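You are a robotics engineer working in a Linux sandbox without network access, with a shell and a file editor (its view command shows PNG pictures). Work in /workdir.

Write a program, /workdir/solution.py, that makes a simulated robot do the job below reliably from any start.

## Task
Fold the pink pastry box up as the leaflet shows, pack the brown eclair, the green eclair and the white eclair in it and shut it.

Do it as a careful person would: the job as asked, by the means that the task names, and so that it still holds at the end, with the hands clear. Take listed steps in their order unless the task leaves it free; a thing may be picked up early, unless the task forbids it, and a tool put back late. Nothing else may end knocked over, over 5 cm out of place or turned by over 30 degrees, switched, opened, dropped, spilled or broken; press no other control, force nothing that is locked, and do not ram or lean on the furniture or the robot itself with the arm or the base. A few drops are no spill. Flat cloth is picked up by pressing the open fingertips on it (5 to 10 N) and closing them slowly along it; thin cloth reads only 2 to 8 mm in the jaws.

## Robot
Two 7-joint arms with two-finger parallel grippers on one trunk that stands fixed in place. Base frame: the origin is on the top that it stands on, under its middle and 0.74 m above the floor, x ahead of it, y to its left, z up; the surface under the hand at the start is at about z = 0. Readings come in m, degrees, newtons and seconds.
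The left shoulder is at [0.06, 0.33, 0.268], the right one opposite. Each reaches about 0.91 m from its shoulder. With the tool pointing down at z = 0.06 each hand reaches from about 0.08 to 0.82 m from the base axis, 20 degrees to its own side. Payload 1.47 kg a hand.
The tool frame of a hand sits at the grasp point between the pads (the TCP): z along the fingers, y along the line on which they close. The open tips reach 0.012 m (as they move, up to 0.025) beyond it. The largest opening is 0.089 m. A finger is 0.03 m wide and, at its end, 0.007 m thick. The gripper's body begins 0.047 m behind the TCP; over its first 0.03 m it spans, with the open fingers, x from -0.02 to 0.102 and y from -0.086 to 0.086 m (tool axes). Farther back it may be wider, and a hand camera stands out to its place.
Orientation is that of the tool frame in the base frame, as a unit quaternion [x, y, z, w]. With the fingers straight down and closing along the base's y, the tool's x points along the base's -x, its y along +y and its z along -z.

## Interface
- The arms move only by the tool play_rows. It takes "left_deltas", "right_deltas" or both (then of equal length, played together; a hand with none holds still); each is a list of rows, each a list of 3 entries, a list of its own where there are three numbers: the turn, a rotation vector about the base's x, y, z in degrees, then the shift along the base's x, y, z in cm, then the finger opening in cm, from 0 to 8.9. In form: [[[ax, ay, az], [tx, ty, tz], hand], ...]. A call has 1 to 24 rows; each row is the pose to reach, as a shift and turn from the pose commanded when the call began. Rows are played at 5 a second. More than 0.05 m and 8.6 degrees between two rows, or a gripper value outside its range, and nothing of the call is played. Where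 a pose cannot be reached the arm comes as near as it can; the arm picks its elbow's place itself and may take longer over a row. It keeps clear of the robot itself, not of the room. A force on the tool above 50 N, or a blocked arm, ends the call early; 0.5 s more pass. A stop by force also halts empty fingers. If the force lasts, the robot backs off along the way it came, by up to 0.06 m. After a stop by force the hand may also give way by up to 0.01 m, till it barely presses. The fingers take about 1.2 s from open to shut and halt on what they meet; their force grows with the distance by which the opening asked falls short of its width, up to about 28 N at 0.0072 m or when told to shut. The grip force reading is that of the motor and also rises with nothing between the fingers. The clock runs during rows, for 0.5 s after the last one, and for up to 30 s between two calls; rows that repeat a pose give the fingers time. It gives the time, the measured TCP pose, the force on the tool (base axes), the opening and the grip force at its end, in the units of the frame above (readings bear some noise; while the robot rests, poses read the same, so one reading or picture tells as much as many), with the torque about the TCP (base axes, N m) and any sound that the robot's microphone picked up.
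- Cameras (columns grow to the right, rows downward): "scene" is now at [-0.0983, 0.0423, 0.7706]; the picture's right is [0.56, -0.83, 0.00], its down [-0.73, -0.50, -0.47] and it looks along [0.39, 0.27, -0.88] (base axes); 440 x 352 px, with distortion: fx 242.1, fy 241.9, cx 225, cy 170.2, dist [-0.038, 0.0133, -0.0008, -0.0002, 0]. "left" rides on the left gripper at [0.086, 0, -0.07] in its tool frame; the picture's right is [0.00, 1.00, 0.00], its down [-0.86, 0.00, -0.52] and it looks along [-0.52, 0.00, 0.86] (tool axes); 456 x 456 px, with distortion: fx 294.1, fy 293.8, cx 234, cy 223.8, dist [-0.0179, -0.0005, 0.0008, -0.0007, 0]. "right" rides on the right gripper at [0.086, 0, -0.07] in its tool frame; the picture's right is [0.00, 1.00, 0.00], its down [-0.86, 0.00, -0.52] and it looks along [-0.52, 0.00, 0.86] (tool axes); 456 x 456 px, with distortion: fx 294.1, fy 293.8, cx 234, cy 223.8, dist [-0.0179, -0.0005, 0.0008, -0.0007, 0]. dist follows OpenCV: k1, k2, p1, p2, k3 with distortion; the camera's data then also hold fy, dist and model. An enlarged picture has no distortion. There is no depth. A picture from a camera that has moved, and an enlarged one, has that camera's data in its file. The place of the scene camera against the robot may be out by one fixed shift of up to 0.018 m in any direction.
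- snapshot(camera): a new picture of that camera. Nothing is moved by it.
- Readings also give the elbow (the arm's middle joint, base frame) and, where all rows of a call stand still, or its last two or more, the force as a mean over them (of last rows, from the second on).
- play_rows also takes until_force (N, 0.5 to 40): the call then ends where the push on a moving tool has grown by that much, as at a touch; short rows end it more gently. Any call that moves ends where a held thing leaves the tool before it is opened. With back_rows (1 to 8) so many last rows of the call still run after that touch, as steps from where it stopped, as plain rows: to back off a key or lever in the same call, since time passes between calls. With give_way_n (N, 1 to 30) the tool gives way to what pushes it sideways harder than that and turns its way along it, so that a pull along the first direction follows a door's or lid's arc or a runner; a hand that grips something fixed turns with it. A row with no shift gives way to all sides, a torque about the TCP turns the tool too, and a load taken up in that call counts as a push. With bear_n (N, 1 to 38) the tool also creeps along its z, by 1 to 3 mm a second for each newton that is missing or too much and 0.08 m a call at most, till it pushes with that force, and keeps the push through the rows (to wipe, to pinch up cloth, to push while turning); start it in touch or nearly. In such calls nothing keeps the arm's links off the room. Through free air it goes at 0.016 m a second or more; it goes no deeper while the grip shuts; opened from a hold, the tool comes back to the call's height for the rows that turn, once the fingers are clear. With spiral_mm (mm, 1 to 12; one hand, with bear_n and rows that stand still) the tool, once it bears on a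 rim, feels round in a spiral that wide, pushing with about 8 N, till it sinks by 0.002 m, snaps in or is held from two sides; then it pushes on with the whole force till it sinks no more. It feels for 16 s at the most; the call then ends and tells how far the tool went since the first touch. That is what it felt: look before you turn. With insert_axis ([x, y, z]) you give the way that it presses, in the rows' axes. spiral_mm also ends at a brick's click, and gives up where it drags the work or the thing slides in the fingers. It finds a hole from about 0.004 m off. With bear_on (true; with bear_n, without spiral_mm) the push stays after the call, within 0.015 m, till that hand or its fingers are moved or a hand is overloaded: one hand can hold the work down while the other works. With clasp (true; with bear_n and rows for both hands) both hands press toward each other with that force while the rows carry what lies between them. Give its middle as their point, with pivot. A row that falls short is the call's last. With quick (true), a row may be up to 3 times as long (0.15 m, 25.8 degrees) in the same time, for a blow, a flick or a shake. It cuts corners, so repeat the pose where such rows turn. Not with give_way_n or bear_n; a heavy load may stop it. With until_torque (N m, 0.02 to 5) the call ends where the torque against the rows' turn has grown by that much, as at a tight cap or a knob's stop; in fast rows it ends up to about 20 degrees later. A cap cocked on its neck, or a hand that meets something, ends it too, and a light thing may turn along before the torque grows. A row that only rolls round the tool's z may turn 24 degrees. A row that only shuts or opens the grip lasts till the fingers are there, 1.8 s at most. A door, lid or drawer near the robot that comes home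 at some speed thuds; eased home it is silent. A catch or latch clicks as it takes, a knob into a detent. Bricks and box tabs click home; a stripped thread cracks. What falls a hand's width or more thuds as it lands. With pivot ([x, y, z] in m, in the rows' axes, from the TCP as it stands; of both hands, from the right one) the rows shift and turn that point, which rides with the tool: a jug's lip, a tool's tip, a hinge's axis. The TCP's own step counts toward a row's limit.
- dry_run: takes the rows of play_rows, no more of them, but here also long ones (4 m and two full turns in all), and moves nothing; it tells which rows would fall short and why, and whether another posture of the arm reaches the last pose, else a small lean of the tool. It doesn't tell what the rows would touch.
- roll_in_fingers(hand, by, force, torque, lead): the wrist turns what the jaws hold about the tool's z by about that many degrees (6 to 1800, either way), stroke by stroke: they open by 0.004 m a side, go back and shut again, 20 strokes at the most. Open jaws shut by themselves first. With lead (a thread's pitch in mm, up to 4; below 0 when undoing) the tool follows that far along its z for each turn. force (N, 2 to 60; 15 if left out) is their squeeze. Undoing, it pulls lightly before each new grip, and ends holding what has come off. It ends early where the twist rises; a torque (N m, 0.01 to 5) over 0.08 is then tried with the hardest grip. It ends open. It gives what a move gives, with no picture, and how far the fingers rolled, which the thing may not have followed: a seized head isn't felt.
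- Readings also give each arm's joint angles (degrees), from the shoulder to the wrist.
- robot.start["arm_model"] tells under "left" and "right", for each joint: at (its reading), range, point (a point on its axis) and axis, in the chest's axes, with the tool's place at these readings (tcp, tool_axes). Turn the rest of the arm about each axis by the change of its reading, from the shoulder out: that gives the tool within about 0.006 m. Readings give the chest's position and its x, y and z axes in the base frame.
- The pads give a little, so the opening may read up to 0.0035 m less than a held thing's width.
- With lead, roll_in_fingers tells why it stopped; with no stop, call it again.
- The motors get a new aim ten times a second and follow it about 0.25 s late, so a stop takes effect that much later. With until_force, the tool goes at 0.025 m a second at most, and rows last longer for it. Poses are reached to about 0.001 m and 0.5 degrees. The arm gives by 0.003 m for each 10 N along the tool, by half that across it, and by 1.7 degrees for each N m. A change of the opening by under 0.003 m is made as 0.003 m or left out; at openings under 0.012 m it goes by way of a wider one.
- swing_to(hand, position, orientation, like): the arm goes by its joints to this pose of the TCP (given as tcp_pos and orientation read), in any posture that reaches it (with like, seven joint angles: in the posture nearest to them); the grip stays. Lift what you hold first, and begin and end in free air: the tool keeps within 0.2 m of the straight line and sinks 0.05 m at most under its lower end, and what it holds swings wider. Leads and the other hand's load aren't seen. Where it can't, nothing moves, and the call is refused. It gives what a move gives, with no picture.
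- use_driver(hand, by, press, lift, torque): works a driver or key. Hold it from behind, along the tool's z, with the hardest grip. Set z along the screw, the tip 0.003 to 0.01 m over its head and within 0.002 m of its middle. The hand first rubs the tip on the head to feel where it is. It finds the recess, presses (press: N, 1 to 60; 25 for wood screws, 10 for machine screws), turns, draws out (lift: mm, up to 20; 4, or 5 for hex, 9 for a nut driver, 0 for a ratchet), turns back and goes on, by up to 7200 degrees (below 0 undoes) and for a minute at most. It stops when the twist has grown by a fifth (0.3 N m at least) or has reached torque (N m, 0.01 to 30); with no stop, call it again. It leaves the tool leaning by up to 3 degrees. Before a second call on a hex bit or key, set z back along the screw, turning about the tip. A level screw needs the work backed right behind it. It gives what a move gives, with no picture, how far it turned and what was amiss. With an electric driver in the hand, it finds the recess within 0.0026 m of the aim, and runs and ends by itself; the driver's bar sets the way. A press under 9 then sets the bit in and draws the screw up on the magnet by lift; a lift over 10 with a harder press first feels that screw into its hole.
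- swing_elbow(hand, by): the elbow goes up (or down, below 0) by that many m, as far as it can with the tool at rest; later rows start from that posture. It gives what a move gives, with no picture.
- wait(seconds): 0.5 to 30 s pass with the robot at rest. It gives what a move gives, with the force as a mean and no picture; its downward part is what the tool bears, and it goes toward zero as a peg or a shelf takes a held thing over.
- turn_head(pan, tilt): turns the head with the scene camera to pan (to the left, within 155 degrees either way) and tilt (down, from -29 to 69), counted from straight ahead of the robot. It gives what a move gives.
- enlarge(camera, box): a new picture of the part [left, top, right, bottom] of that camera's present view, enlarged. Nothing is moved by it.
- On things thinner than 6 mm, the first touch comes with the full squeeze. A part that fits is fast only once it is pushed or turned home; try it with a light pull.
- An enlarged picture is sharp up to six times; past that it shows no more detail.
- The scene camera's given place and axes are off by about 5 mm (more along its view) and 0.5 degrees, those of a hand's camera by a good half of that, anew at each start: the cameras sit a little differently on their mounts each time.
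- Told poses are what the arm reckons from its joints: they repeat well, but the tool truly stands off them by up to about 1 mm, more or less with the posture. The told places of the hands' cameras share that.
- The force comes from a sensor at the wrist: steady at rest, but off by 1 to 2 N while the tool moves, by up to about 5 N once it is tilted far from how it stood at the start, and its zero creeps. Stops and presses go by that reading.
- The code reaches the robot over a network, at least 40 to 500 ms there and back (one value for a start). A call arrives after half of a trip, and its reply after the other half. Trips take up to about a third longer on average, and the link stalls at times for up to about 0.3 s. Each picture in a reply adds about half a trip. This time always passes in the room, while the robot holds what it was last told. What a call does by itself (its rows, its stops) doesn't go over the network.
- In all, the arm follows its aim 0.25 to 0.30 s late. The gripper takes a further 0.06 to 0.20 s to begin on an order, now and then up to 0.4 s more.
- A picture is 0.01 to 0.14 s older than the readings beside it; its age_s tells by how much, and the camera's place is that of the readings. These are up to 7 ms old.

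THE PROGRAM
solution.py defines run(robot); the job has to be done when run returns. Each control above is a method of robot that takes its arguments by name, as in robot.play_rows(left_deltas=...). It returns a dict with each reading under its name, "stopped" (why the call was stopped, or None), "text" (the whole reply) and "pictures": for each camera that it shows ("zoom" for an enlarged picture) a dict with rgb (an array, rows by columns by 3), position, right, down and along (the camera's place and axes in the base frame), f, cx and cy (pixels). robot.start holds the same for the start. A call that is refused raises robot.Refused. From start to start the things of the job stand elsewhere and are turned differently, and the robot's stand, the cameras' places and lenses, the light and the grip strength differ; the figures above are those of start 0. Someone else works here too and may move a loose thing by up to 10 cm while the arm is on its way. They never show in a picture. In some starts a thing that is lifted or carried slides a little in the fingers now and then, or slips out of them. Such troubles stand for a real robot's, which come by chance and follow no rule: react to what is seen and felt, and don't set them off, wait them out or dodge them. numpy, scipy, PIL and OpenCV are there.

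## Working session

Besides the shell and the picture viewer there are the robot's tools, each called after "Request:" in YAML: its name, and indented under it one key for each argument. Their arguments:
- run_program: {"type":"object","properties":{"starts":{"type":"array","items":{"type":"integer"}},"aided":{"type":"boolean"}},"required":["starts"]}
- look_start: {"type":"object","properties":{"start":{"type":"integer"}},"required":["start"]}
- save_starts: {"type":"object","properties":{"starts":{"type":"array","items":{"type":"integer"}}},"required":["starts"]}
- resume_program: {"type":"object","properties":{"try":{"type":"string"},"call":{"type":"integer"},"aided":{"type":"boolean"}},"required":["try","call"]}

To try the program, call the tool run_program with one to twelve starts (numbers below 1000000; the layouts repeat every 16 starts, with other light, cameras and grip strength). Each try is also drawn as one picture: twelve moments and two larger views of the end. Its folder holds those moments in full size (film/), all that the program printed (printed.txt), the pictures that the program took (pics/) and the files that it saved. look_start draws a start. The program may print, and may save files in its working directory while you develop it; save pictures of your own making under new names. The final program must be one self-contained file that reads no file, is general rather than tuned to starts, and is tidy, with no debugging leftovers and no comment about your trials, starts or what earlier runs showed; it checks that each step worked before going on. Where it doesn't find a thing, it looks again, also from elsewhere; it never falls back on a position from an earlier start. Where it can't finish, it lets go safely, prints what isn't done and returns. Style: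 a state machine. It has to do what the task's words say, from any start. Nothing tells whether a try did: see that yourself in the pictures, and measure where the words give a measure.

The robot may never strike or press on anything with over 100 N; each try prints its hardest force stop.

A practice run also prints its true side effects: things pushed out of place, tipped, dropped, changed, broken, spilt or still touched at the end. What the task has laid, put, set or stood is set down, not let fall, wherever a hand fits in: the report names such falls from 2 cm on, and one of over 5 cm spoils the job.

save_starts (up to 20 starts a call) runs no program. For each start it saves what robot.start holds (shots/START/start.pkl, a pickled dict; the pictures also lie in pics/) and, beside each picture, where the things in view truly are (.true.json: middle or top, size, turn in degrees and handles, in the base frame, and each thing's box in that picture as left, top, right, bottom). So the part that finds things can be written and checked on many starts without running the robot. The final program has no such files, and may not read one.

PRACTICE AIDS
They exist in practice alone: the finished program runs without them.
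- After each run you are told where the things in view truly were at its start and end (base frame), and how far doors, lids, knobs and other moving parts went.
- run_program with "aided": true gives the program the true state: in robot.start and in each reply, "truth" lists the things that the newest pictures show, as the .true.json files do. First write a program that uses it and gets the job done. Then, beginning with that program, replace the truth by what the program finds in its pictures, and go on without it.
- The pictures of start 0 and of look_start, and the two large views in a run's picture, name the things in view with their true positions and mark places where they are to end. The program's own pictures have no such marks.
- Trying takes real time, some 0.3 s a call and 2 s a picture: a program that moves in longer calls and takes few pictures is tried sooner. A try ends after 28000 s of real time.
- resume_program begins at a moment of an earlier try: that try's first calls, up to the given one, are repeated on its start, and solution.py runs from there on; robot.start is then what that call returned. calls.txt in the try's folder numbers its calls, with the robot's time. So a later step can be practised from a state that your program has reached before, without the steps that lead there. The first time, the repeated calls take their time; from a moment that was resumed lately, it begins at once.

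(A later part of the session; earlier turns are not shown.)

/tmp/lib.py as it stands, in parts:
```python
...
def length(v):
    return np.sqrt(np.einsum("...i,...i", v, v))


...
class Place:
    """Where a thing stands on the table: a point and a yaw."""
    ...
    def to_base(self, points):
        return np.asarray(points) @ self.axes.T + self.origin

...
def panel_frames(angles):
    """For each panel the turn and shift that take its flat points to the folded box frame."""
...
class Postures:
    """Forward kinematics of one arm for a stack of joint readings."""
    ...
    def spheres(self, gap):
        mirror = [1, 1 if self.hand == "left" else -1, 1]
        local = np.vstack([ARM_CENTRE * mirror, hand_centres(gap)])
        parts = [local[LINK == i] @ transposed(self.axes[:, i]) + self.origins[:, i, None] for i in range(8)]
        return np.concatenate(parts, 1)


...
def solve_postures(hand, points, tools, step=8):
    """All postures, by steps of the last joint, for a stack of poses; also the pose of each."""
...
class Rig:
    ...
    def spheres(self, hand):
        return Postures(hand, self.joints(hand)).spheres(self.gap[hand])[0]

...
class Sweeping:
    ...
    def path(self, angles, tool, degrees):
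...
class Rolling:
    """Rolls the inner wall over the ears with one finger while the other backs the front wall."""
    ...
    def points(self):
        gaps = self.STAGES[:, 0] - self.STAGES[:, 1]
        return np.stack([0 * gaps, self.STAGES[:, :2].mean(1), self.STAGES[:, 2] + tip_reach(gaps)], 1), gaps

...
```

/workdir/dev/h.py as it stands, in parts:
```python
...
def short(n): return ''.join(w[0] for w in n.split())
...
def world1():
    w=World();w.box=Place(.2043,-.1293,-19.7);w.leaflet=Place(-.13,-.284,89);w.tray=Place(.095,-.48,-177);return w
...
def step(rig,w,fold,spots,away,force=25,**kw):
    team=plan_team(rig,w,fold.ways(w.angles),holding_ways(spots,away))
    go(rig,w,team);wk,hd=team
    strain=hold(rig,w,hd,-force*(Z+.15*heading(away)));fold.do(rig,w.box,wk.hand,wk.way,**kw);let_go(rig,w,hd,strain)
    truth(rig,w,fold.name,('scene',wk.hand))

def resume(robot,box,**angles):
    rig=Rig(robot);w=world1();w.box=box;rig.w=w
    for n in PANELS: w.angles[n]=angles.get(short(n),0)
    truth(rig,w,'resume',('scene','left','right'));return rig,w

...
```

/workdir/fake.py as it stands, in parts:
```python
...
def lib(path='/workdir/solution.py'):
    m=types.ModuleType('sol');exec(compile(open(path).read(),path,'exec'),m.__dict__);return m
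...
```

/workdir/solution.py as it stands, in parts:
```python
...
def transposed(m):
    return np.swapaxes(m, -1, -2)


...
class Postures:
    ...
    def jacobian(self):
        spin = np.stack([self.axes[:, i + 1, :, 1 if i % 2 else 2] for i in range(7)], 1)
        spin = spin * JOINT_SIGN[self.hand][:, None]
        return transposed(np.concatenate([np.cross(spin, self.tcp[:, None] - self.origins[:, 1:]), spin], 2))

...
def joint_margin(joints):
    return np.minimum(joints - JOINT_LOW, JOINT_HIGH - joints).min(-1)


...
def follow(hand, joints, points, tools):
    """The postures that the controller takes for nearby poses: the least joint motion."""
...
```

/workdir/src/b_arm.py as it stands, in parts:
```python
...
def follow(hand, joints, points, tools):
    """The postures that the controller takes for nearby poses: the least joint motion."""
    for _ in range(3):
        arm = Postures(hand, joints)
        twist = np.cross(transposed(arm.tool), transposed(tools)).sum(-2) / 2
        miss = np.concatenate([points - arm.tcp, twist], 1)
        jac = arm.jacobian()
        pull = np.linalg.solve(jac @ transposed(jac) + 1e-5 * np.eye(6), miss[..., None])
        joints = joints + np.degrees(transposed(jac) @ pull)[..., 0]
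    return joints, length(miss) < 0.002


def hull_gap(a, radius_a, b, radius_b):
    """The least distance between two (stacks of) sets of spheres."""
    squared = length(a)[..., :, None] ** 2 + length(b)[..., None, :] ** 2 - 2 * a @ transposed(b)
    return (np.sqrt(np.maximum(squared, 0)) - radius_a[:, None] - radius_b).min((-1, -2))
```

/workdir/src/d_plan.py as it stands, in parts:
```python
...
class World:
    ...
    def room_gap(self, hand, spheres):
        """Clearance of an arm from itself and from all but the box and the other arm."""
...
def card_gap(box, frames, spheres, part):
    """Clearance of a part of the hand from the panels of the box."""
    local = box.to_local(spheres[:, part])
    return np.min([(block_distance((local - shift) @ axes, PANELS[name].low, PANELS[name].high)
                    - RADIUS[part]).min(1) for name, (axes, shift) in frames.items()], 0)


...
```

```bash
cd /workdir && cat dev/h.py dev/t3.py fake.py dry.py build.sh last.sh
```

```text
import time, pickle
LOG=open('log.txt','w')
def log(*a):
    print(*a,file=LOG); LOG.flush()
np.set_printoptions(precision=4,suppress=True,linewidth=200)
_call=Rig.call
DATA=[]
def _logged(self,name,**kw):
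    try: return _call(self,name,**kw)
    finally:
        for k,v in self.reading.items():
            if k not in ('truth','pictures','text','stopped','time_s') and not k.startswith(('left_','right_','chest','head')) and not any(w in k for w in('joints allow','stopped in row')): log('  NOTE',k,':',str(v)[:200])
Rig.call=_logged
def short(n): return ''.join(w[0] for w in n.split())
def truth(rig,world,tag='',cams=('scene',),place=True,zoom=None):
    th={}
    for c in cams:
        r=rig.robot.snapshot(camera=c) if zoom is None else rig.robot.enlarge(camera=c,box=zoom)
        for t in r['truth']: th[t['name']]=t
    A,B=[],[]
    for n,p in PANELS.items():
        t=th.get('pink pastry box '+n)
        if t:
            world.angles[n]=t['now']
    fr=panel_frames(world.angles)
    for n,p in PANELS.items():
        t=th.get('pink pastry box '+n)
        if t:
            ax,sh=fr[p.parent]; pv=p.pivot.copy()
            if 'ear' in n: pv[0]=np.sign(pv[0])*.1025
            A.append((ax@pv+sh)[:2]);B.append(t['pivot'][:2])
    b=th.get('pink pastry box')
    if b: A.append([0,0]);B.append(b['centre'][:2])
    if len(A)>=3 and place:
        A=np.array(A)@[1,1j];B=np.array(B)@[1,1j]
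        w=((B-B.mean())*(A-A.mean()).conj()).sum();w/=abs(w);o=B.mean()-w*A.mean()
        world.box=Place(o.real,o.imag,np.degrees(np.angle(w)))
    log(tag,'t',rig.reading['time_s'],'box',world.box.origin[:2],round(world.box.yaw,1),len(A),'tilt',b and b['tilt'],{short(n):a for n,a in world.angles.items() if abs(a)>.4 and 'pink pastry box '+n in th},'FL',rig.force('left'),'FR',rig.force('right'))
    return th
def world1():
    w=World();w.box=Place(.2043,-.1293,-19.7);w.leaflet=Place(-.13,-.284,89);w.tray=Place(.095,-.48,-177);return w
def plan_team(rig,world,work,holds,angles=None,only=None):
    t=time.time();best=(np.inf,None)
    for h in only or HANDS:
        W=choices(world,world.box,angles or world.angles,h,rig.joints(h),work,worked=('front wall','wall top','inner wall'))
        H=choices(world,world.box,angles or world.angles,OTHER[h],rig.joints(OTHER[h]),holds,150) if W else []
        c=best_team(W,H);log('  plan',h,len(W),len(H),round(c[0],2))
        if c[0]<best[0]: best=c
    if best[1] is None: raise Trouble('no team')
    for c in best[1]: log('  ',c.hand,c.joints[0].round(),'z',c.way.tool[:,2].round(2),'x',c.way.tool[:,0].round(2),round(c.cost,2),round(time.time()-t,1))
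    return best[1]
def go(rig,world,team):
    for c in team: rig.grip(c.hand,c.way.gap)
    travel(rig,world,{c.hand:c.joints[0] for c in team})
def st(rig,h,tag=''):
    log(tag,h,'t',rig.reading['time_s'],'err',((rig.pose(h)[0]-rig.aim[h][0])*1e3).round(1),'F',rig.force(h),'gap',rig.opening(h))
def carry(rig,w,side,goal):
    s=np.sign(PANELS[side].pivot[0]);best=None;gap=.05
    for h in HANDS:
        ways=[]
        for yaw in (90,270):
            tool=pointing_down(yaw);p=np.array([s*.0785,.0,.028+tip_reach(0)]);pts=[p+[s*.007,0,.05],p];tools=[tool,tool]
            n=int(abs(goal.yaw-w.box.yaw)/20)+4
            for k in np.linspace(0,1,n)[1:]:
                b=w.box.moved(*((goal.origin-w.box.origin)[:2]*k),(goal.yaw-w.box.yaw)*k)
                pts.append(w.box.to_local(b.to_base(p)));tools.append(w.box.axes.T@b.axes@tool)
            ways.append(Way(pts,tools,gap))
        c=choices(w,w.box,{},h,rig.joints(h),ways)
        if c and (best is None or c[0].cost<best.cost): best=c[0]
    h=best.hand;log('carry',h,best.joints[0].round(),best.cost)
    rig.grip(h,gap);travel(rig,w,{OTHER[h]:rest_postures(OTHER[h],rig.joints(OTHER[h]))[0],h:best.joints[0]})
    rig.through(h,w.box.to_base(best.way.points[0]-.05*Z));rig.through(h,w.box.to_base(best.way.points[1]),gap=.02);rig.grip(h,0);st(rig,h,'pinch')
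    for p,t in zip(best.way.points[2:],best.way.tools[2:]): rig.through(h,w.box.to_base(p),w.box.axes@t,step=.015)
    st(rig,h,'carried');rig.grip(h,gap);rig.shift(h,.06*Z);w.box=goal
    travel(rig,w,{h:rest_postures(h,rig.joints(h))[0]})
def step(rig,w,fold,spots,away,force=25,**kw):
    team=plan_team(rig,w,fold.ways(w.angles),holding_ways(spots,away))
    go(rig,w,team);wk,hd=team
    strain=hold(rig,w,hd,-force*(Z+.15*heading(away)));fold.do(rig,w.box,wk.hand,wk.way,**kw);let_go(rig,w,hd,strain)
    truth(rig,w,fold.name,('scene',wk.hand))

def resume(robot,box,**angles):
    rig=Rig(robot);w=world1();w.box=box;rig.w=w
    for n in PANELS: w.angles[n]=angles.get(short(n),0)
    truth(rig,w,'resume',('scene','left','right'));return rig,w

def peek(rig,tag):
    import copy
    truth(rig,copy.deepcopy(rig.w),'   '+tag,('left','right'))
def run(robot):
    rig,w=resume(robot,Place(.273,-.02,0),rs=65,ls=65,lfe=75,rfe=75,lbe=75,rbe=75,fw=42,iw=18)
    step(rig,w,Rolling(),[(-.04,.11),(.04,.11),(0,.11)],90,15)
"""kinematic stand-in for the robot, and a sphere viewer"""
import sys,pickle,numpy as np,cv2,runpy,types
from scipy.spatial.transform import Rotation
def lib(path='/workdir/solution.py'):
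    m=types.ModuleType('sol');exec(compile(open(path).read(),path,'exec'),m.__dict__);return m
class Fake:
    class Refused(Exception): pass
    def __init__(s,L,start):
        s.L=L;s.start=pickle.load(open(f'/workdir/shots/{start}/start.pkl','rb'))
        s.q={h:np.array(s.start[h+'_joint angles'],float) for h in L.HANDS};s.g={h:.0889 for h in L.HANDS};s.t=0;s.n=0
    def reply(s,stopped=None):
        r={'stopped':stopped,'text':'','time_s':round(s.t,1),'truth':[]};s.n+=1
        for h in s.q:
            a=s.L.Postures(h,s.q[h]);r[h+'_tcp_pos']=a.tcp[0].tolist();r[h+'_orientation']=Rotation.from_matrix(a.tool[0]).as_quat().tolist()
            r[h+'_joint angles']=s.q[h].tolist();r[h+'_force']=[0,0,0];r[h+'_wrist_torque']=[0,0,0];r[h+'_finger_gap']=s.g[h];r[h+'_finger_force']=0
        return r
    def play_rows(s,until_force=None,**kw):
        for h in s.q:
            rows=kw.get(h+'_deltas')
            if not rows: continue
            a=s.L.Postures(h,s.q[h]);p,R=a.tcp[0],a.tool[0]
            if until_force: rows=rows[:max(1,len(rows)//2)]
            for rv,d,g in rows:
                s.q[h]=s.L.follow(h,s.q[h][None],(p+np.array(d)/100)[None],(Rotation.from_rotvec(rv,degrees=True).as_matrix()@R)[None])[0][0];s.g[h]=g/100;s.t+=.2
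        s.t+=.7
        return s.reply('as much as was asked' if until_force else None)
    def swing_to(s,hand,like,**kw):
        s.t+=.7+np.abs(s.q[hand]-like).max()/40;s.q[hand]=np.array(like);return s.reply()
    def turn_head(s,**kw): return s.reply()
    snapshot=enlarge=wait=turn_head
def draw(L,w,arms,box=None,angles=None,S=520):
    box=box or w.box;out=[]
    for R in (np.array([[0,-1,0],[-1,0,0],[0,0,-1.]]),np.array([[0,1,0],[.42,0,-.91],[-.91,0,-.42]])):
        im=np.full((S,S,3),255,np.uint8);k=S/1.1
        uv=lambda P:(((np.asarray(P)-[.2,0,.2*(R[0,1]>0)])@R.T)[...,:2]*k+S/2).astype(np.int32)
        for pl,h,c in((w.leaflet,L.LEAFLET,(0,160,0)),(w.tray,L.TRAY,(0,100,160))):
            cv2.polylines(im,[uv(pl.to_base(np.array([[1,1,0],[1,-1,0],[-1,-1,0],[-1,1,0]])*h))],True,c)
        cv2.polylines(im,[uv(w.leaflet.to_base(np.array([[1,1,1],[1,-1,0],[-1,-1,0],[-1,1,1]])*L.LEAFLET))],True,(0,160,0))
        if getattr(w,'table_outline',None) is not None: cv2.polylines(im,[uv(w.table_outline)],True,(0,0,0))
        for n,(ax,sh) in L.panel_frames(angles or w.angles).items():
            p=uv(box.to_base(L.PANELS[n].outline@ax.T+sh));cv2.fillPoly(im,[p],(190,170,240));cv2.polylines(im,[p],True,(60,40,120))
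        items=[(c,r,(90,90,90)) for c,r in zip(L.POST,L.POST_RADIUS)]
        for h,sp in arms: items+=[(c,r,(200,100,0) if h=='left' else (0,0,200)) for c,r in zip(sp,L.RADIUS)]
        for c,r,col in items: cv2.circle(im,tuple(map(int,uv(c))),int(r*k),col,1,cv2.LINE_AA)
        out.append(im)
    return np.hstack(out)
import sys,os;sys.path.insert(0,'/workdir');os.chdir('/tmp')
from fake import *
L=lib();R=Fake(L,int(sys.argv[1]));L.run(R);print(R.t,R.n)
#!/bin/bash
cd /workdir; cat src/*.py > /tmp/lib.py; cp /tmp/lib.py solution.py; for f in "$@"; do cat dev/$f.py >> solution.py; done; python3 -m py_compile solution.py
#!/bin/bash
cd /workdir; d=$(ls -d runs/* | tail -1); echo $d $(tail -1 $d/calls.txt); tr -d "':," < $d/log.txt | grep -v -e ' plan ' -e '] z \[' | cut -c1-${1:-300}
```

View /workdir/view/leaflet.png

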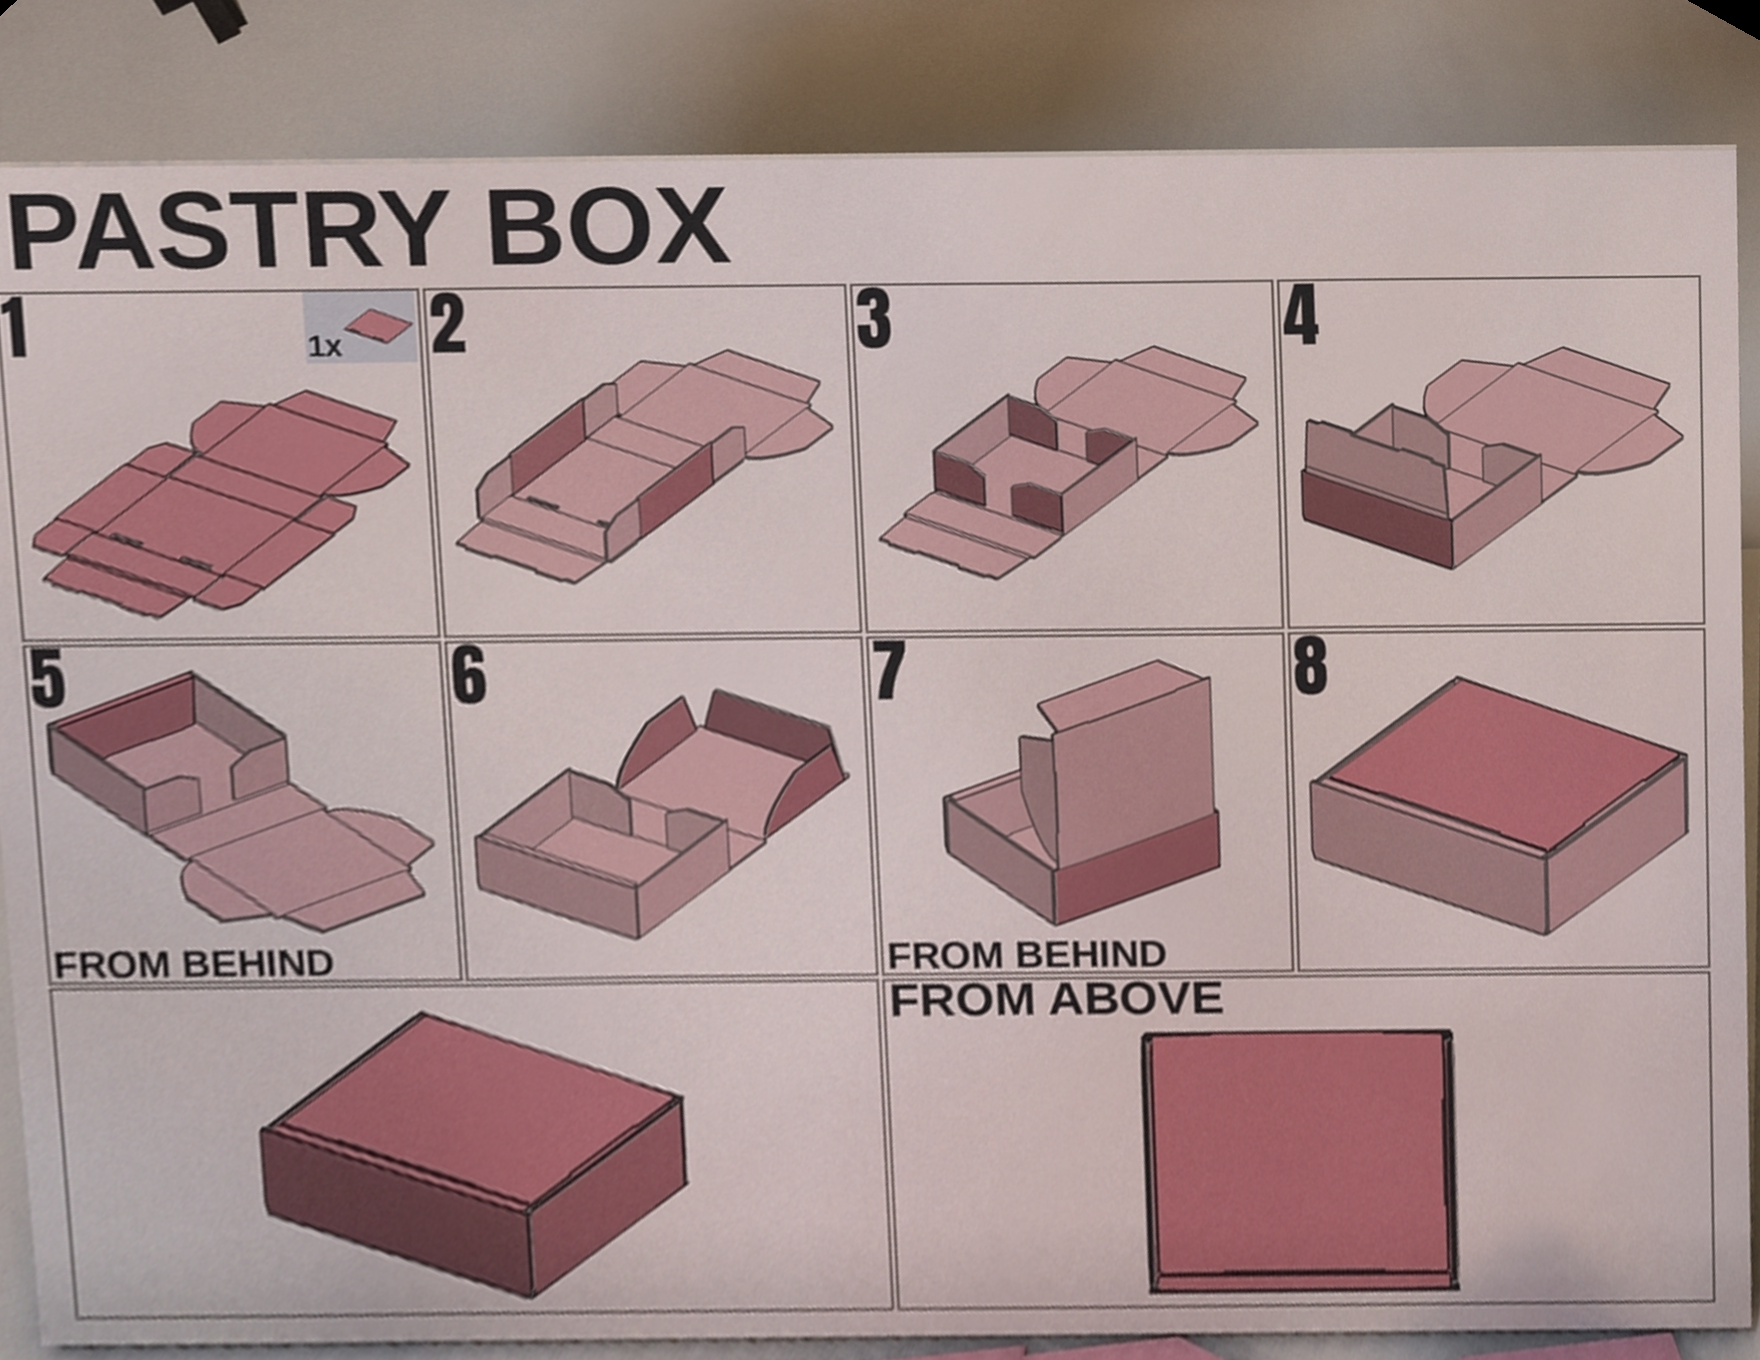

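```bash
cd /workdir && ls runs | tail -5; ls runs/028_start1 runs/028_start1/film; ls runs/028_start1/pics | tail -4; tail -5 runs/028_start1/calls.txt
```

```text
024_start1
025_start1
026_start1
027_start1
028_start1
runs/028_start1:
calls.txt
film
film.png
log.txt
pics
printed.txt
solution.py

runs/028_start1/film:
00_178s.png
01_180s.png
02_180s.png
03_190s.png
04_190s.png
05_201s.png
06_201s.png
07_213s.png
08_213s.png
09_217s.png
10_217s.png
11_217s.png
150_scene.json
150_scene.png
151_right.json
151_right.png
115 213.3 s play_rows
116 214.9 s play_rows
117 216.5 s play_rows
118 216.7 s snapshot
119 217.0 s snapshot
```

View /workdir/view/all.png

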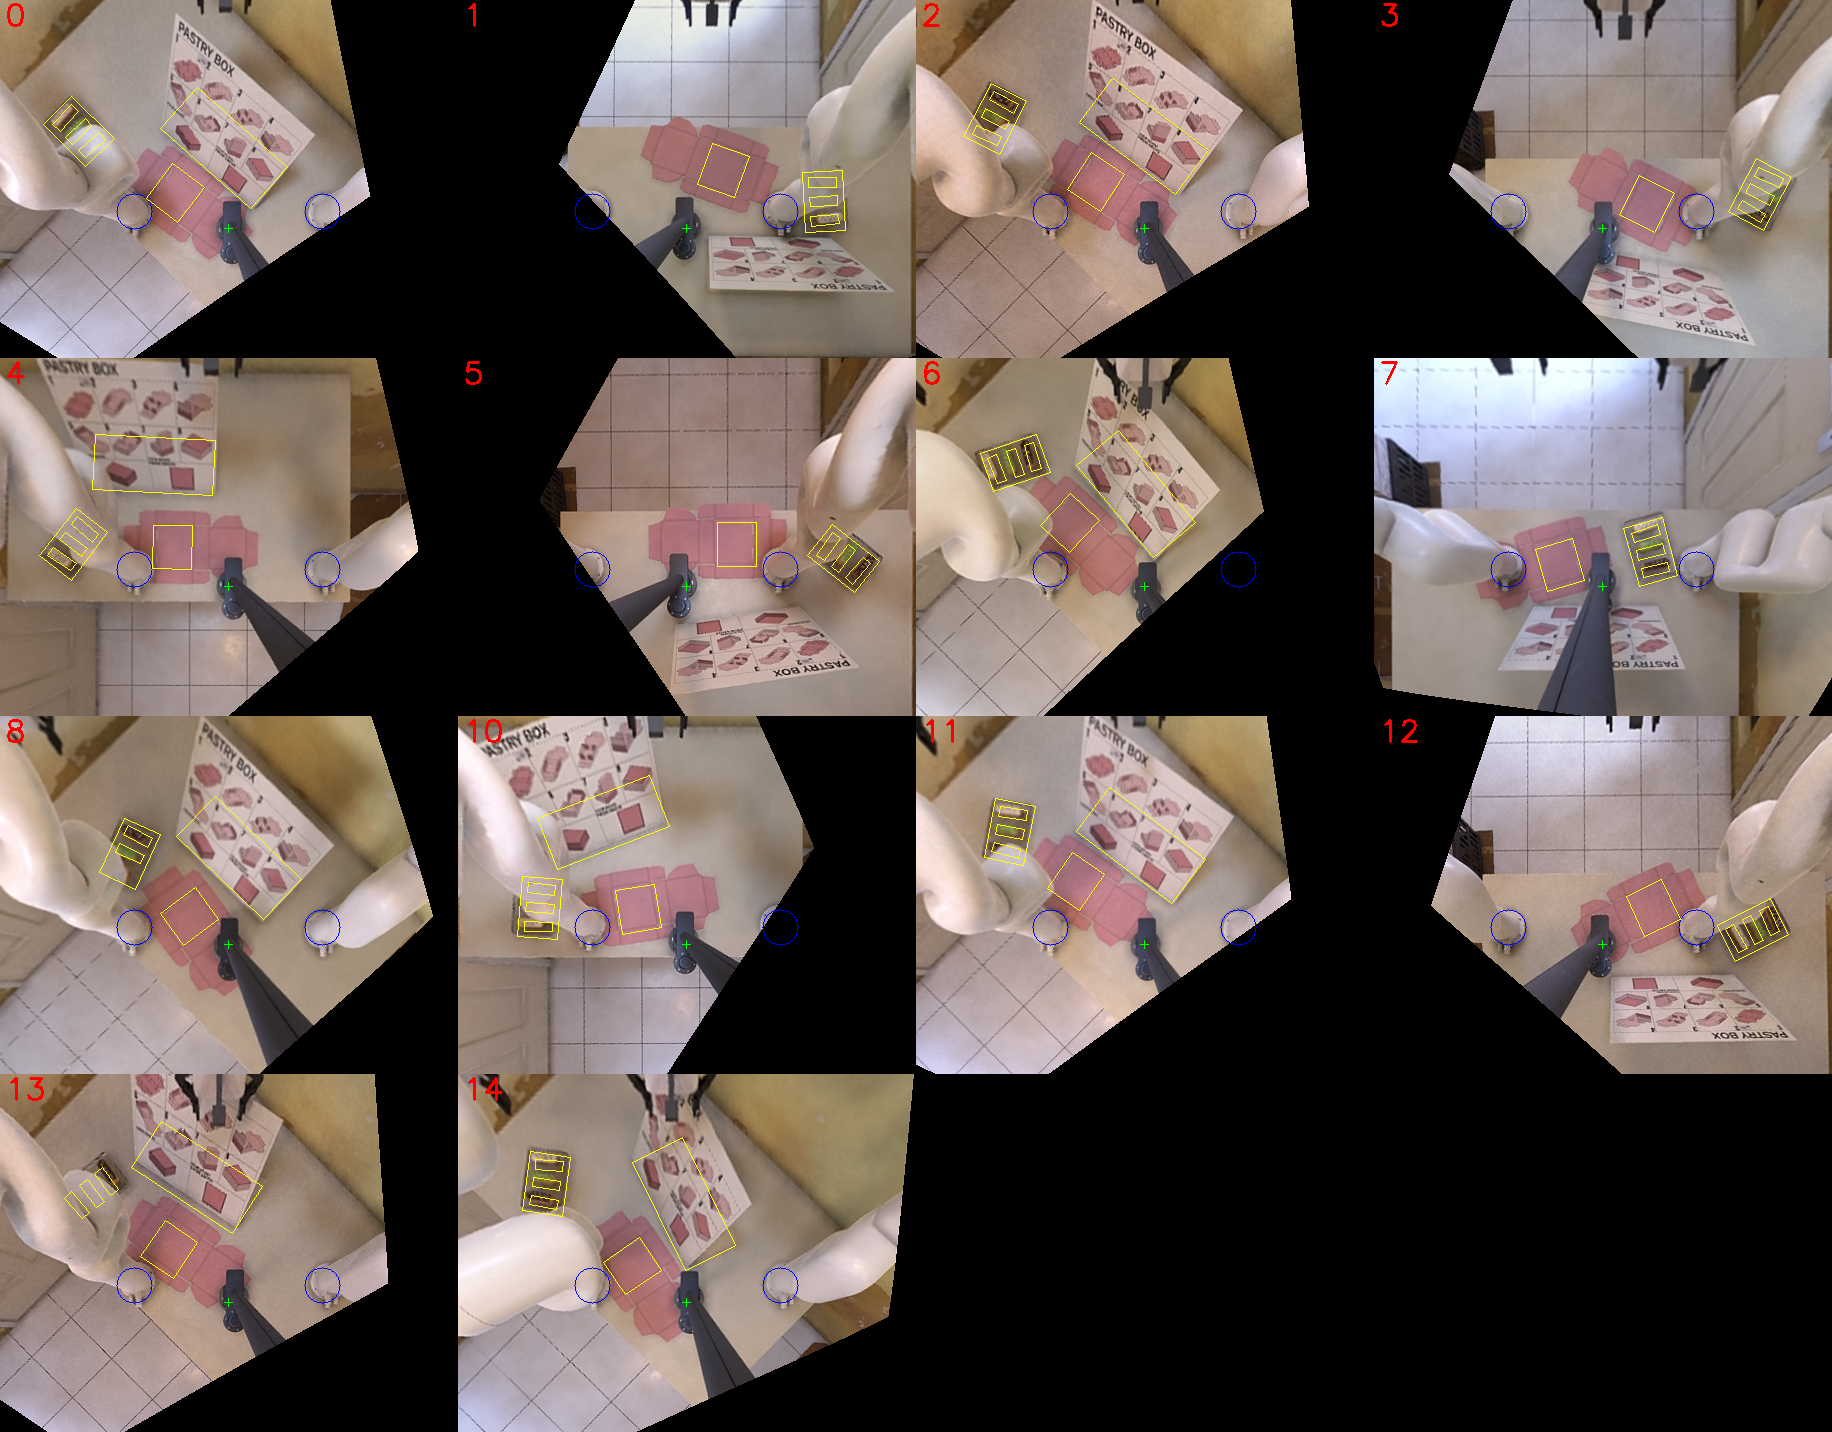

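```bash
cd /workdir && ./build.sh h t3 && cat > /tmp/a.py <<'E'
import sys,os;sys.path.insert(0,'/workdir');os.chdir('/tmp')
from fake import *
L=lib();w=L.world1();w.box=L.Place(.273,-.02,0)
for n in L.PANELS: w.angles[n]=dict(rs=65,ls=65,lfe=75,rfe=75,lbe=75,rbe=75,fw=42,iw=18).get(L.short(n),0)
ways=L.Rolling().ways(w.angles)
fr={n:f for n,f in L.panel_frames(w.angles).items() if n not in ('front wall','wall top','inner wall')}
for way in ways:
  for k in range(len(way.points)):
    j,_=L.solve_postures('right',w.box.to_base(way.points[k]),w.box.axes@way.tool)
    sp=L.Postures('right',j).spheres(way.gap);g=w.room_gap('right',sp)
    print(way.tool[:,0],k,len(j),g.max().round(3),j[g.argmax()].round(),L.card_gap(w.box,fr,sp,L.PALM).max().round(3))
E
python3 /tmp/a.py; cat runs/028_start1/log.txt | tail -8 | cut -c1-300
```

```text
[1. 0. 0.] 0 52 0.114 [ 38. -42.  -8. 165.  -6.  56.  36.] 0.127
[1. 0. 0.] 1 52 0.114 [ 112.   27.  -96.  146. -140.  -44.  164.] 0.072
[1. 0. 0.] 2 48 0.131 [-160.   21. -150.  157.   15.   42.   36.] 0.09
[1. 0. 0.] 3 48 0.075 [-51.  40.  92. 154. -60.  47.  92.] 0.032
[1. 0. 0.] 4 45 0.131 [-166.   19. -144.  156.   17.   41.   36.] 0.084
[-1.  0.  0.] 0 55 0.1 [  44.  -43.  -14.  165.  -11.   57. -140.] 0.127
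[-1.  0.  0.] 1 53 0.097 [ 110.    9.  -85.  143. -164.  -37.   12.] 0.072
[-1.  0.  0.] 2 46 0.131 [-151.   20. -160.  158.   10.   41. -140.] 0.09
[-1.  0.  0.] 3 43 0.075 [ 155.   17. -100.  157.   35.   31. -156.] 0.032
[-1.  0.  0.] 4 46 0.131 [-156.   18. -154.  156.   12.   40. -140.] 0.084
   right [-53.  51. 105. 151. 123. -63.   4.] z [ 0.  0. -1.] x [ 0. -1.  0.] 0.28 1.3
   left [-40.  31.  83. 135. -16.  48.  -4.] z [-0.3  -0.17 -0.94] x [ 0.5  -0.87 -0.  ] 0.37 1.3
   edge error [-0.031   1.3524 -0.1586]
   bent t 205.3 box [ 0.2707 -0.0176] 1.2 14 tilt 0 {'wt': 1.1, 'iw': 16.7, 'ls': 67.7, 'lfe': 75.9, 'lbe': 72.0, 'rs': 64.4, 'rfe': 75.0, 'rbe': 77.2} FL [ 2.4  4.  30.9] FR [-0.1  0.3  0.5]
   over t 210.1 box [ 0.2706 -0.0177] 1.2 14 tilt 0 {'fw': 84.1, 'wt': 11.5, 'iw': 35.1, 'ls': 65.7, 'lfe': 87.9, 'lbe': 72.0, 'rs': 63.8, 'rfe': 88.9, 'rbe': 77.2} FL [ 2.4  3.7 30.9] FR [-0.6 -1.1  2.2]
front wall t 216.5 box [ 0.2706 -0.0177] 1.2 14 tilt 0 {'fw': 41.6, 'wt': 2.5, 'iw': 17.9, 'ls': 65.7, 'lfe': 76.0, 'lbe': 72.0, 'rs': 63.8, 'rfe': 75.0, 'rbe': 77.2} FL [0.7 0.  0.2] FR [-0.3  0.1  0.1]
  plan left 0 0 inf
  plan right 0 0 inf
```

```bash
cd /workdir && tail -4 runs/028_start1/solution.py; cat >> /tmp/a.py <<'E'
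print()
for way in ways:
    j,_=L.solve_postures('right',w.box.to_base(way.points[0]),w.box.axes@way.tool)
    for k in range(len(way.points)):
        j,ok=L.follow('right',j,np.tile(w.box.to_base(way.points[k]),(len(j),1)),np.tile(w.box.axes@way.tool,(len(j),1,1)))
        arm=L.Postures('right',j);jac=arm.jacobian()*np.array([1,1,1,.25,.25,.25])[:,None]
        ag=np.sqrt(np.abs(np.linalg.eigvalsh(jac@L.transposed(jac))[:,0]))
        g=w.room_gap('right',arm.spheres(way.gap))
        print(k,len(j),ok.sum(),(ag>.025).sum(),(g>.008).sum(),(L.joint_margin(j)>8).sum(),(L.card_gap(w.box,fr,arm.spheres(way.gap),L.PALM)>.001).sum())
E
python3 /tmp/a.py | tail -10
```

```text
def run(robot):
    rig,w=resume(robot,Place(.273,-.02,0),rs=65,ls=65,lfe=75,rfe=75,lbe=75,rbe=75)
    step(rig,w,RaisingFront(),[(-.03,.02),(.03,.02)],90,34)
    step(rig,w,Rolling(),[(-.04,.11),(.04,.11),(0,.11)],90,15)
0 52 52 52 50 52 52
1 52 37 52 48 49 52
2 52 10 52 46 44 52
3 52 40 52 44 42 52
4 52 40 52 46 42 52
0 55 55 55 51 55 55
1 55 37 51 50 49 55
2 55 7 55 45 42 55
3 55 48 55 45 38 55
4 55 48 55 45 41 55
```

```bash
cd /workdir && python3 - <<'E'
import re
s=open('src/b_arm.py').read()
old=s[s.index("    for _ in range(3):\n        arm = Postures(hand, joints)"):s.index("def hull_gap")]
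new='''    for _ in range(8):
        arm = Postures(hand, joints)
        twist = np.cross(transposed(arm.tool), transposed(tools)).sum(-2) / 2
        miss = np.concatenate([points - arm.tcp, twist], 1)
        size = length(miss * [1, 1, 1, 0.2, 0.2, 0.2])
        miss *= 0.035 / np.maximum(size, 0.035)[:, None]
        jac = arm.jacobian()
        pull = np.linalg.solve(jac @ transposed(jac) + 1e-5 * np.eye(6), miss[..., None])
        joints = joints + np.degrees(transposed(jac) @ pull)[..., 0]
        if size.max() < 0.003:
            break
    return joints, size < 0.003


'''
s=s.replace(old,new);open('src/b_arm.py','w').write(s)
E
cat > dev/t3.py <<'E'
def run(robot):
    rig,w=resume(robot,Place(.273,-.02,0),rs=65,ls=65,lfe=75,rfe=75,lbe=75,rbe=75,fw=42,iw=18)
    step(rig,w,Rolling(),[(0,.045),(0,.06)],90,15)
E
./build.sh h t3 && python3 dry.py 1; head -8 /tmp/log.txt | cut -c1-200
```

```text
39.57221666438175 53
resume t 0.0 box [ 0.273 -0.02 ] 0 0 tilt None {} FL [0. 0. 0.] FR [0. 0. 0.]
  plan left 11 150 inf
  plan right 18 150 1.84
   right [ -60.  -38.   68.  143. -139.  -61.  -20.] z [ 0.  0. -1.] x [-1.  0.  0.] 0.95 1.1
   left [  79.   -5.  -38.  144.   21.   49. -124.] z [-0.3  -0.17 -0.94] x [-0.81 -0.47  0.34] 0.55 1.1
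   1 0.044999999999999984 t 20.5 box [ 0.273 -0.02 ] 0 0 tilt None {} FL [0 0 0] FR [0 0 0]
   2 0.04500000000000001 t 22.4 box [ 0.273 -0.02 ] 0 0 tilt None {} FL [0 0 0] FR [0 0 0]
   3 0.045 t 24.5 box [ 0.273 -0.02 ] 0 0 tilt None {} FL [0 0 0] FR [0 0 0]
```

Request:
resume_program:
  try: "028_start1"
  call: 117
  aided: true

```text
start 1: the program crashed; ended at 268 s after 45 calls; force stops 0; side effects: sus box is still touched; sus box inner is still touched; picture: runs/029_start1/film.png
truly, at the start (base frame, m): pink pastry box middle [0.204, -0.129, 0.002], turned -20.0 degrees; eclair middle [0.161, -0.476, 0.017], turned -180.0 degrees; pink pastry box inside top [0.205, -0.128, 0.003], turned -20.0 degrees; eclair middle [0.095, -0.48, 0.017], turned -177.0 degrees; eclair middle [0.029, -0.484, 0.017], turned -174.0 degrees; pink pastry box right back ear middle [0.332, -0.075, 0.002], turned to 0.0 degrees (shut 90.0, open 0.0); pink pastry box right lid wing middle [0.354, 0.016, 0.002], turned to 0.0 degrees (shut 90.0, open 0.0); pink pastry box right side middle [0.301, -0.164, 0.002], turned to -0.0 degrees (shut 90.0, open 0.0); pink pastry box lid middle [0.267, 0.044, 0.002], turned to 0.0 degrees (shut 90.0, open 0.0); pink pastry box back wall middle [0.236, -0.04, 0.002], turned to -0.0 degrees (shut 90.0, open 0.0); pink pastry box lid flap middle [0.296, 0.124, 0.002], turned to 0.0 degrees (shut 90.0, open 0.0); pink pastry box right front ear middle [0.268, -0.253, 0.002], turned to -0.0 degrees (shut 90.0, open 0.0); eclair tray middle [0.095, -0.48, 0.005], turned -177.0 degrees; pink pastry box left lid wing middle [0.182, 0.078, 0.002], turned to 0.0 degrees (shut 90.0, open 0.0); pink pastry box front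 wall middle [0.172, -0.219, 0.002], turned to -0.0 degrees (shut 90.0, open 0.0); pink pastry box left back ear middle [0.14, -0.006, 0.002], turned to 0.0 degrees (shut 90.0, open 0.0)
truly, at the end (base frame, m): pink pastry box middle [0.27, -0.018, 0.001], turned 1.0 degrees; pink pastry box inside top [0.27, -0.016, 0.003], turned 1.0 degrees; eclair middle [0.029, -0.484, 0.017], turned -174.0 degrees; pink pastry box inner wall middle [0.272, -0.085, 0.079], turned to 40.4 degrees (shut 90.0, open 0.0); pink pastry box wall top middle [0.272, -0.098, 0.055], turned to 4.1 degrees (shut 90.0, open 0.0); pink pastry box back wall middle [0.268, 0.077, 0.002], turned to 0.2 degrees (shut 90.0, open 0.0); pink pastry box right back ear middle [0.329, 0.056, 0.035], turned to 77.1 degrees (shut 90.0, open 0.0); pink pastry box front wall middle [0.272, -0.092, 0.027], turned to 77.8 degrees (shut 90.0, open 0.0); pink pastry box left back ear middle [0.208, 0.055, 0.035], turned to 71.9 degrees (shut 90.0, open 0.0); pink pastry box left front ear middle [0.213, -0.088, 0.036], turned to 84.5 degrees (shut 90.0, open 0.0); pink pastry box right front ear middle [0.331, -0.085, 0.036], turned to 84.5 degrees (shut 90.0, open 0.0); pink pastry box right side middle [0.356, -0.016, 0.025], turned to 68.6 degrees (shut 90.0, open 0.0); pink pastry box left side middle [0.185, -0.02, 0.025], turned to 68.7 degrees (shut 90.0, open 0.0); pink pastry box lid middle [0.266, 0.166, 0.002], turned to -0.2 degrees (shut 90.0, open 0.0); pink pastry box right lid wing middle [0.357, 0.171, 0.002], turned to 0.0 degrees (shut 90.0, open 0.0); pink pastry box left lid wing middle [0.175, 0.167, 0.002], turned to 0.0 degrees (shut 90.0, open 0.0)
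truly, parts that move: pink pastry box right back ear turns from 90 (shut) to 0 (open) degrees: 0 at the start, 0 to 77.2 on the way, 77.1 at the end; pink pastry box right lid wing turns from 90 (shut) to 0 (open) degrees: 0 at the start, 0 to 0 on the way, 0 at the end; pink pastry box right side turns from 90 (shut) to 0 (open) degrees: -0 at the start, -0 to 69.5 on the way, 68.6 at the end; pink pastry box lid turns from 90 (shut) to 0 (open) degrees: 0 at the start, -0.2 to 0 on the way, -0.2 at the end; pink pastry box back wall turns from 90 (shut) to 0 (open) degrees: -0 at the start, -0 to 0.2 on the way, 0.2 at the end; pink pastry box lid flap turns from 90 (shut) to 0 (open) degrees: 0 at the start, 0 to 0 on the way, 0 at the end; pink pastry box right front ear turns from 90 (shut) to 0 (open) degrees: -0 at the start, -0 to 120.1 on the way, 84.5 at the end; pink pastry box left lid wing turns from 90 (shut) to 0 (open) degrees: 0 at the start, 0 to 0 on the way, 0 at the end
Traceback (most recent call last):
  File "solution.py", line 879, in run
    step(rig,w,Rolling(),[(0,.045),(0,.06)],90,15)
    ~~~~^^^^^^^^^^^^^^^^^^^^^^^^^^^^^^^^^^^^^^^^^^
  File "solution.py", line 866, in step
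    strain=hold(rig,w,hd,-force*(Z+.15*heading(away)));fold.do(rig,w.box,wk.hand,wk.way,**kw);let_go(rig,w,hd,strain)
                                                       ~~~~~~~^^^^^^^^^^^^^^^^^^^^^^^^^^^^^^^
  File "solution.py", line 786, in do
    rig.through(hand, box.to_base(way.points[-1]))
    ~~~~~~~~~~~^^^^^^^^^^^^^^^^^^^^^^^^^^^^^^^^^^^
  File "solution.py", line 357, in through
    return self.play(hand, poses, gap, **options)
           ~~~~~~~~~^^^^^^^^^^^^^^^^^^^^^^^^^^^^^
  File "solution.py", line 338, in play
    if self.call("play_rows", **{hand + "_deltas": rows}, **options):
       ~~~~~~~~~^^^^^^^^^^^^^^^^^^^^^^^^^^^^^^^^^^^^^^^^^^^^^^^^^^^^
  File "solution.py", line 796, in _logged
    try: return _call(self,name,**kw)
                ~~~~~^^^^^^^^^^^^^^^^
  File "solution.py", line 326, in call
    raise Trouble(stopped)
<run_path>.Trouble: stopped in row 3 (right hand): the held thing left the tool; the commanded pose is now the measured one
```

```bash
cd /workdir && ./last.sh
```

```text
runs/029_start1 162 268.0 s play_rows
resume t 216.5 box [ 0.2706 -0.0177] 1.2 14 tilt 0 {fw 41.6 wt 2.5 iw 17.9 ls 65.7 lfe 76.0 lbe 72.0 rs 63.8 rfe 75.0 rbe 77.2} FL [0.7 0.  0.2] FR [-0.3  0.1  0.1]
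   1 0.0444 t 235.7 box [ 0.2706 -0.0177] 1.2 14 tilt 0 {fw 41.6 wt 2.5 iw 17.8 ls 65.7 lfe 76.0 lbe 72.0 rs 63.8 rfe 75.0 rbe 77.2} FL [-0.3 -0.8 13. ] FR [-0.2  0.1  0.2]
   2 0.0444 t 238.3 box [ 0.2707 -0.0176] 1.2 14 tilt 0 {fw 56.5 wt 3.2 iw 19.2 ls 65.7 lfe 76.0 lbe 72.0 rs 63.8 rfe 75.0 rbe 77.2} FL [-0.3 -0.8 13.1] FR [-0.4 -0.5 -0.1]
   3 0.0444 t 241.2 box [ 0.2705 -0.0178] 1.1 14 tilt 0 {fw 78.8 wt 4.9 iw 21.6 ls 64.9 lfe 84.2 lbe 72.0 rs 63.6 rfe 84.0 rbe 77.2} FL [-0.4 -0.8 13. ] FR [-0.8 -1.1  0.4]
   4 0.0444 t 243.6 box [ 0.2706 -0.0178] 1.1 14 tilt 0 {fw 95.1 wt 6.1 iw 24.5 ls 65.1 lfe 102.0 lbe 72.0 rs 63.8 rfe 102.3 rbe 77.2} FL [-0.4 -0.7 13.1] FR [-0.4 -1.6  0.4]
   5 0.0448 t 245.8 box [ 0.2706 -0.0178] 1.2 14 tilt 0 {fw 98.1 wt 12.3 iw 37.0 ls 66.1 lfe 112.3 lbe 72.0 rs 65.6 rfe 112.6 rbe 77.2} FL [-0.4 -0.7 13.1] FR [-0.9 -0.1  4.8]
   6 0.0476 t 248.8 box [ 0.2705 -0.0178] 1.1 14 tilt 0 {fw 96.6 wt 11.6 iw 34.7 ls 67.6 lfe 107.9 lbe 72.0 rs 67.5 rfe 108.0 rbe 77.2} FL [-0.4 -0.7 13. ] FR [-0.1 -0.1  5. ]
   7 0.0353 t 251.5 box [ 0.2705 -0.0178] 1.2 14 tilt 0 {fw 96.8 wt 12.3 iw 38.8 ls 68.3 lfe 109.2 lbe 72.0 rs 68.2 rfe 109.3 rbe 77.2} FL [-0.5 -0.7 13. ] FR [-0.3 -0.3  5.4]
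   8 0.036 t 254.3 box [ 0.2705 -0.0178] 1.2 14 tilt 0 {fw 98.4 wt 14.8 iw 52.4 ls 69.3 lfe 120.2 lbe 72.0 rs 69.3 rfe 120.1 rbe 77.2} FL [-0.3 -0.7 12.9] FR [-0.7 -3.  22.3]
   9 0.0364 t 256.4 box [ 0.2706 -0.0177] 1.2 14 tilt 0 {fw 96.2 wt 9.4 iw 63.6 ls 69.5 lfe 118.4 lbe 72.0 rs 69.5 rfe 118.4 rbe 77.2} FL [-0.4  1.7 13.8] FR [-1.7  3.9 30.2]
   10 0.0357 t 258.2 box [ 0.2705 -0.0178] 1.3 14 tilt 0 {fw 93.4 wt 9.2 iw 67.1 ls 69.3 lfe 115.5 lbe 72.0 rs 69.4 rfe 115.5 rbe 77.2} FL [-0.3  1.4 13.7] FR [-1.8  6.2 29.1]
   open t 265.9 box [ 0.2704 -0.0179] 1.3 14 tilt 0 {fw 90.2 wt 9.2 iw 69.0 ls 68.9 lfe 111.5 lbe 72.0 rs 68.9 rfe 111.5 rbe 77.1} FL [-0.44  1.38 13.92] FR [ 0.07 -2.2   1.23]
```

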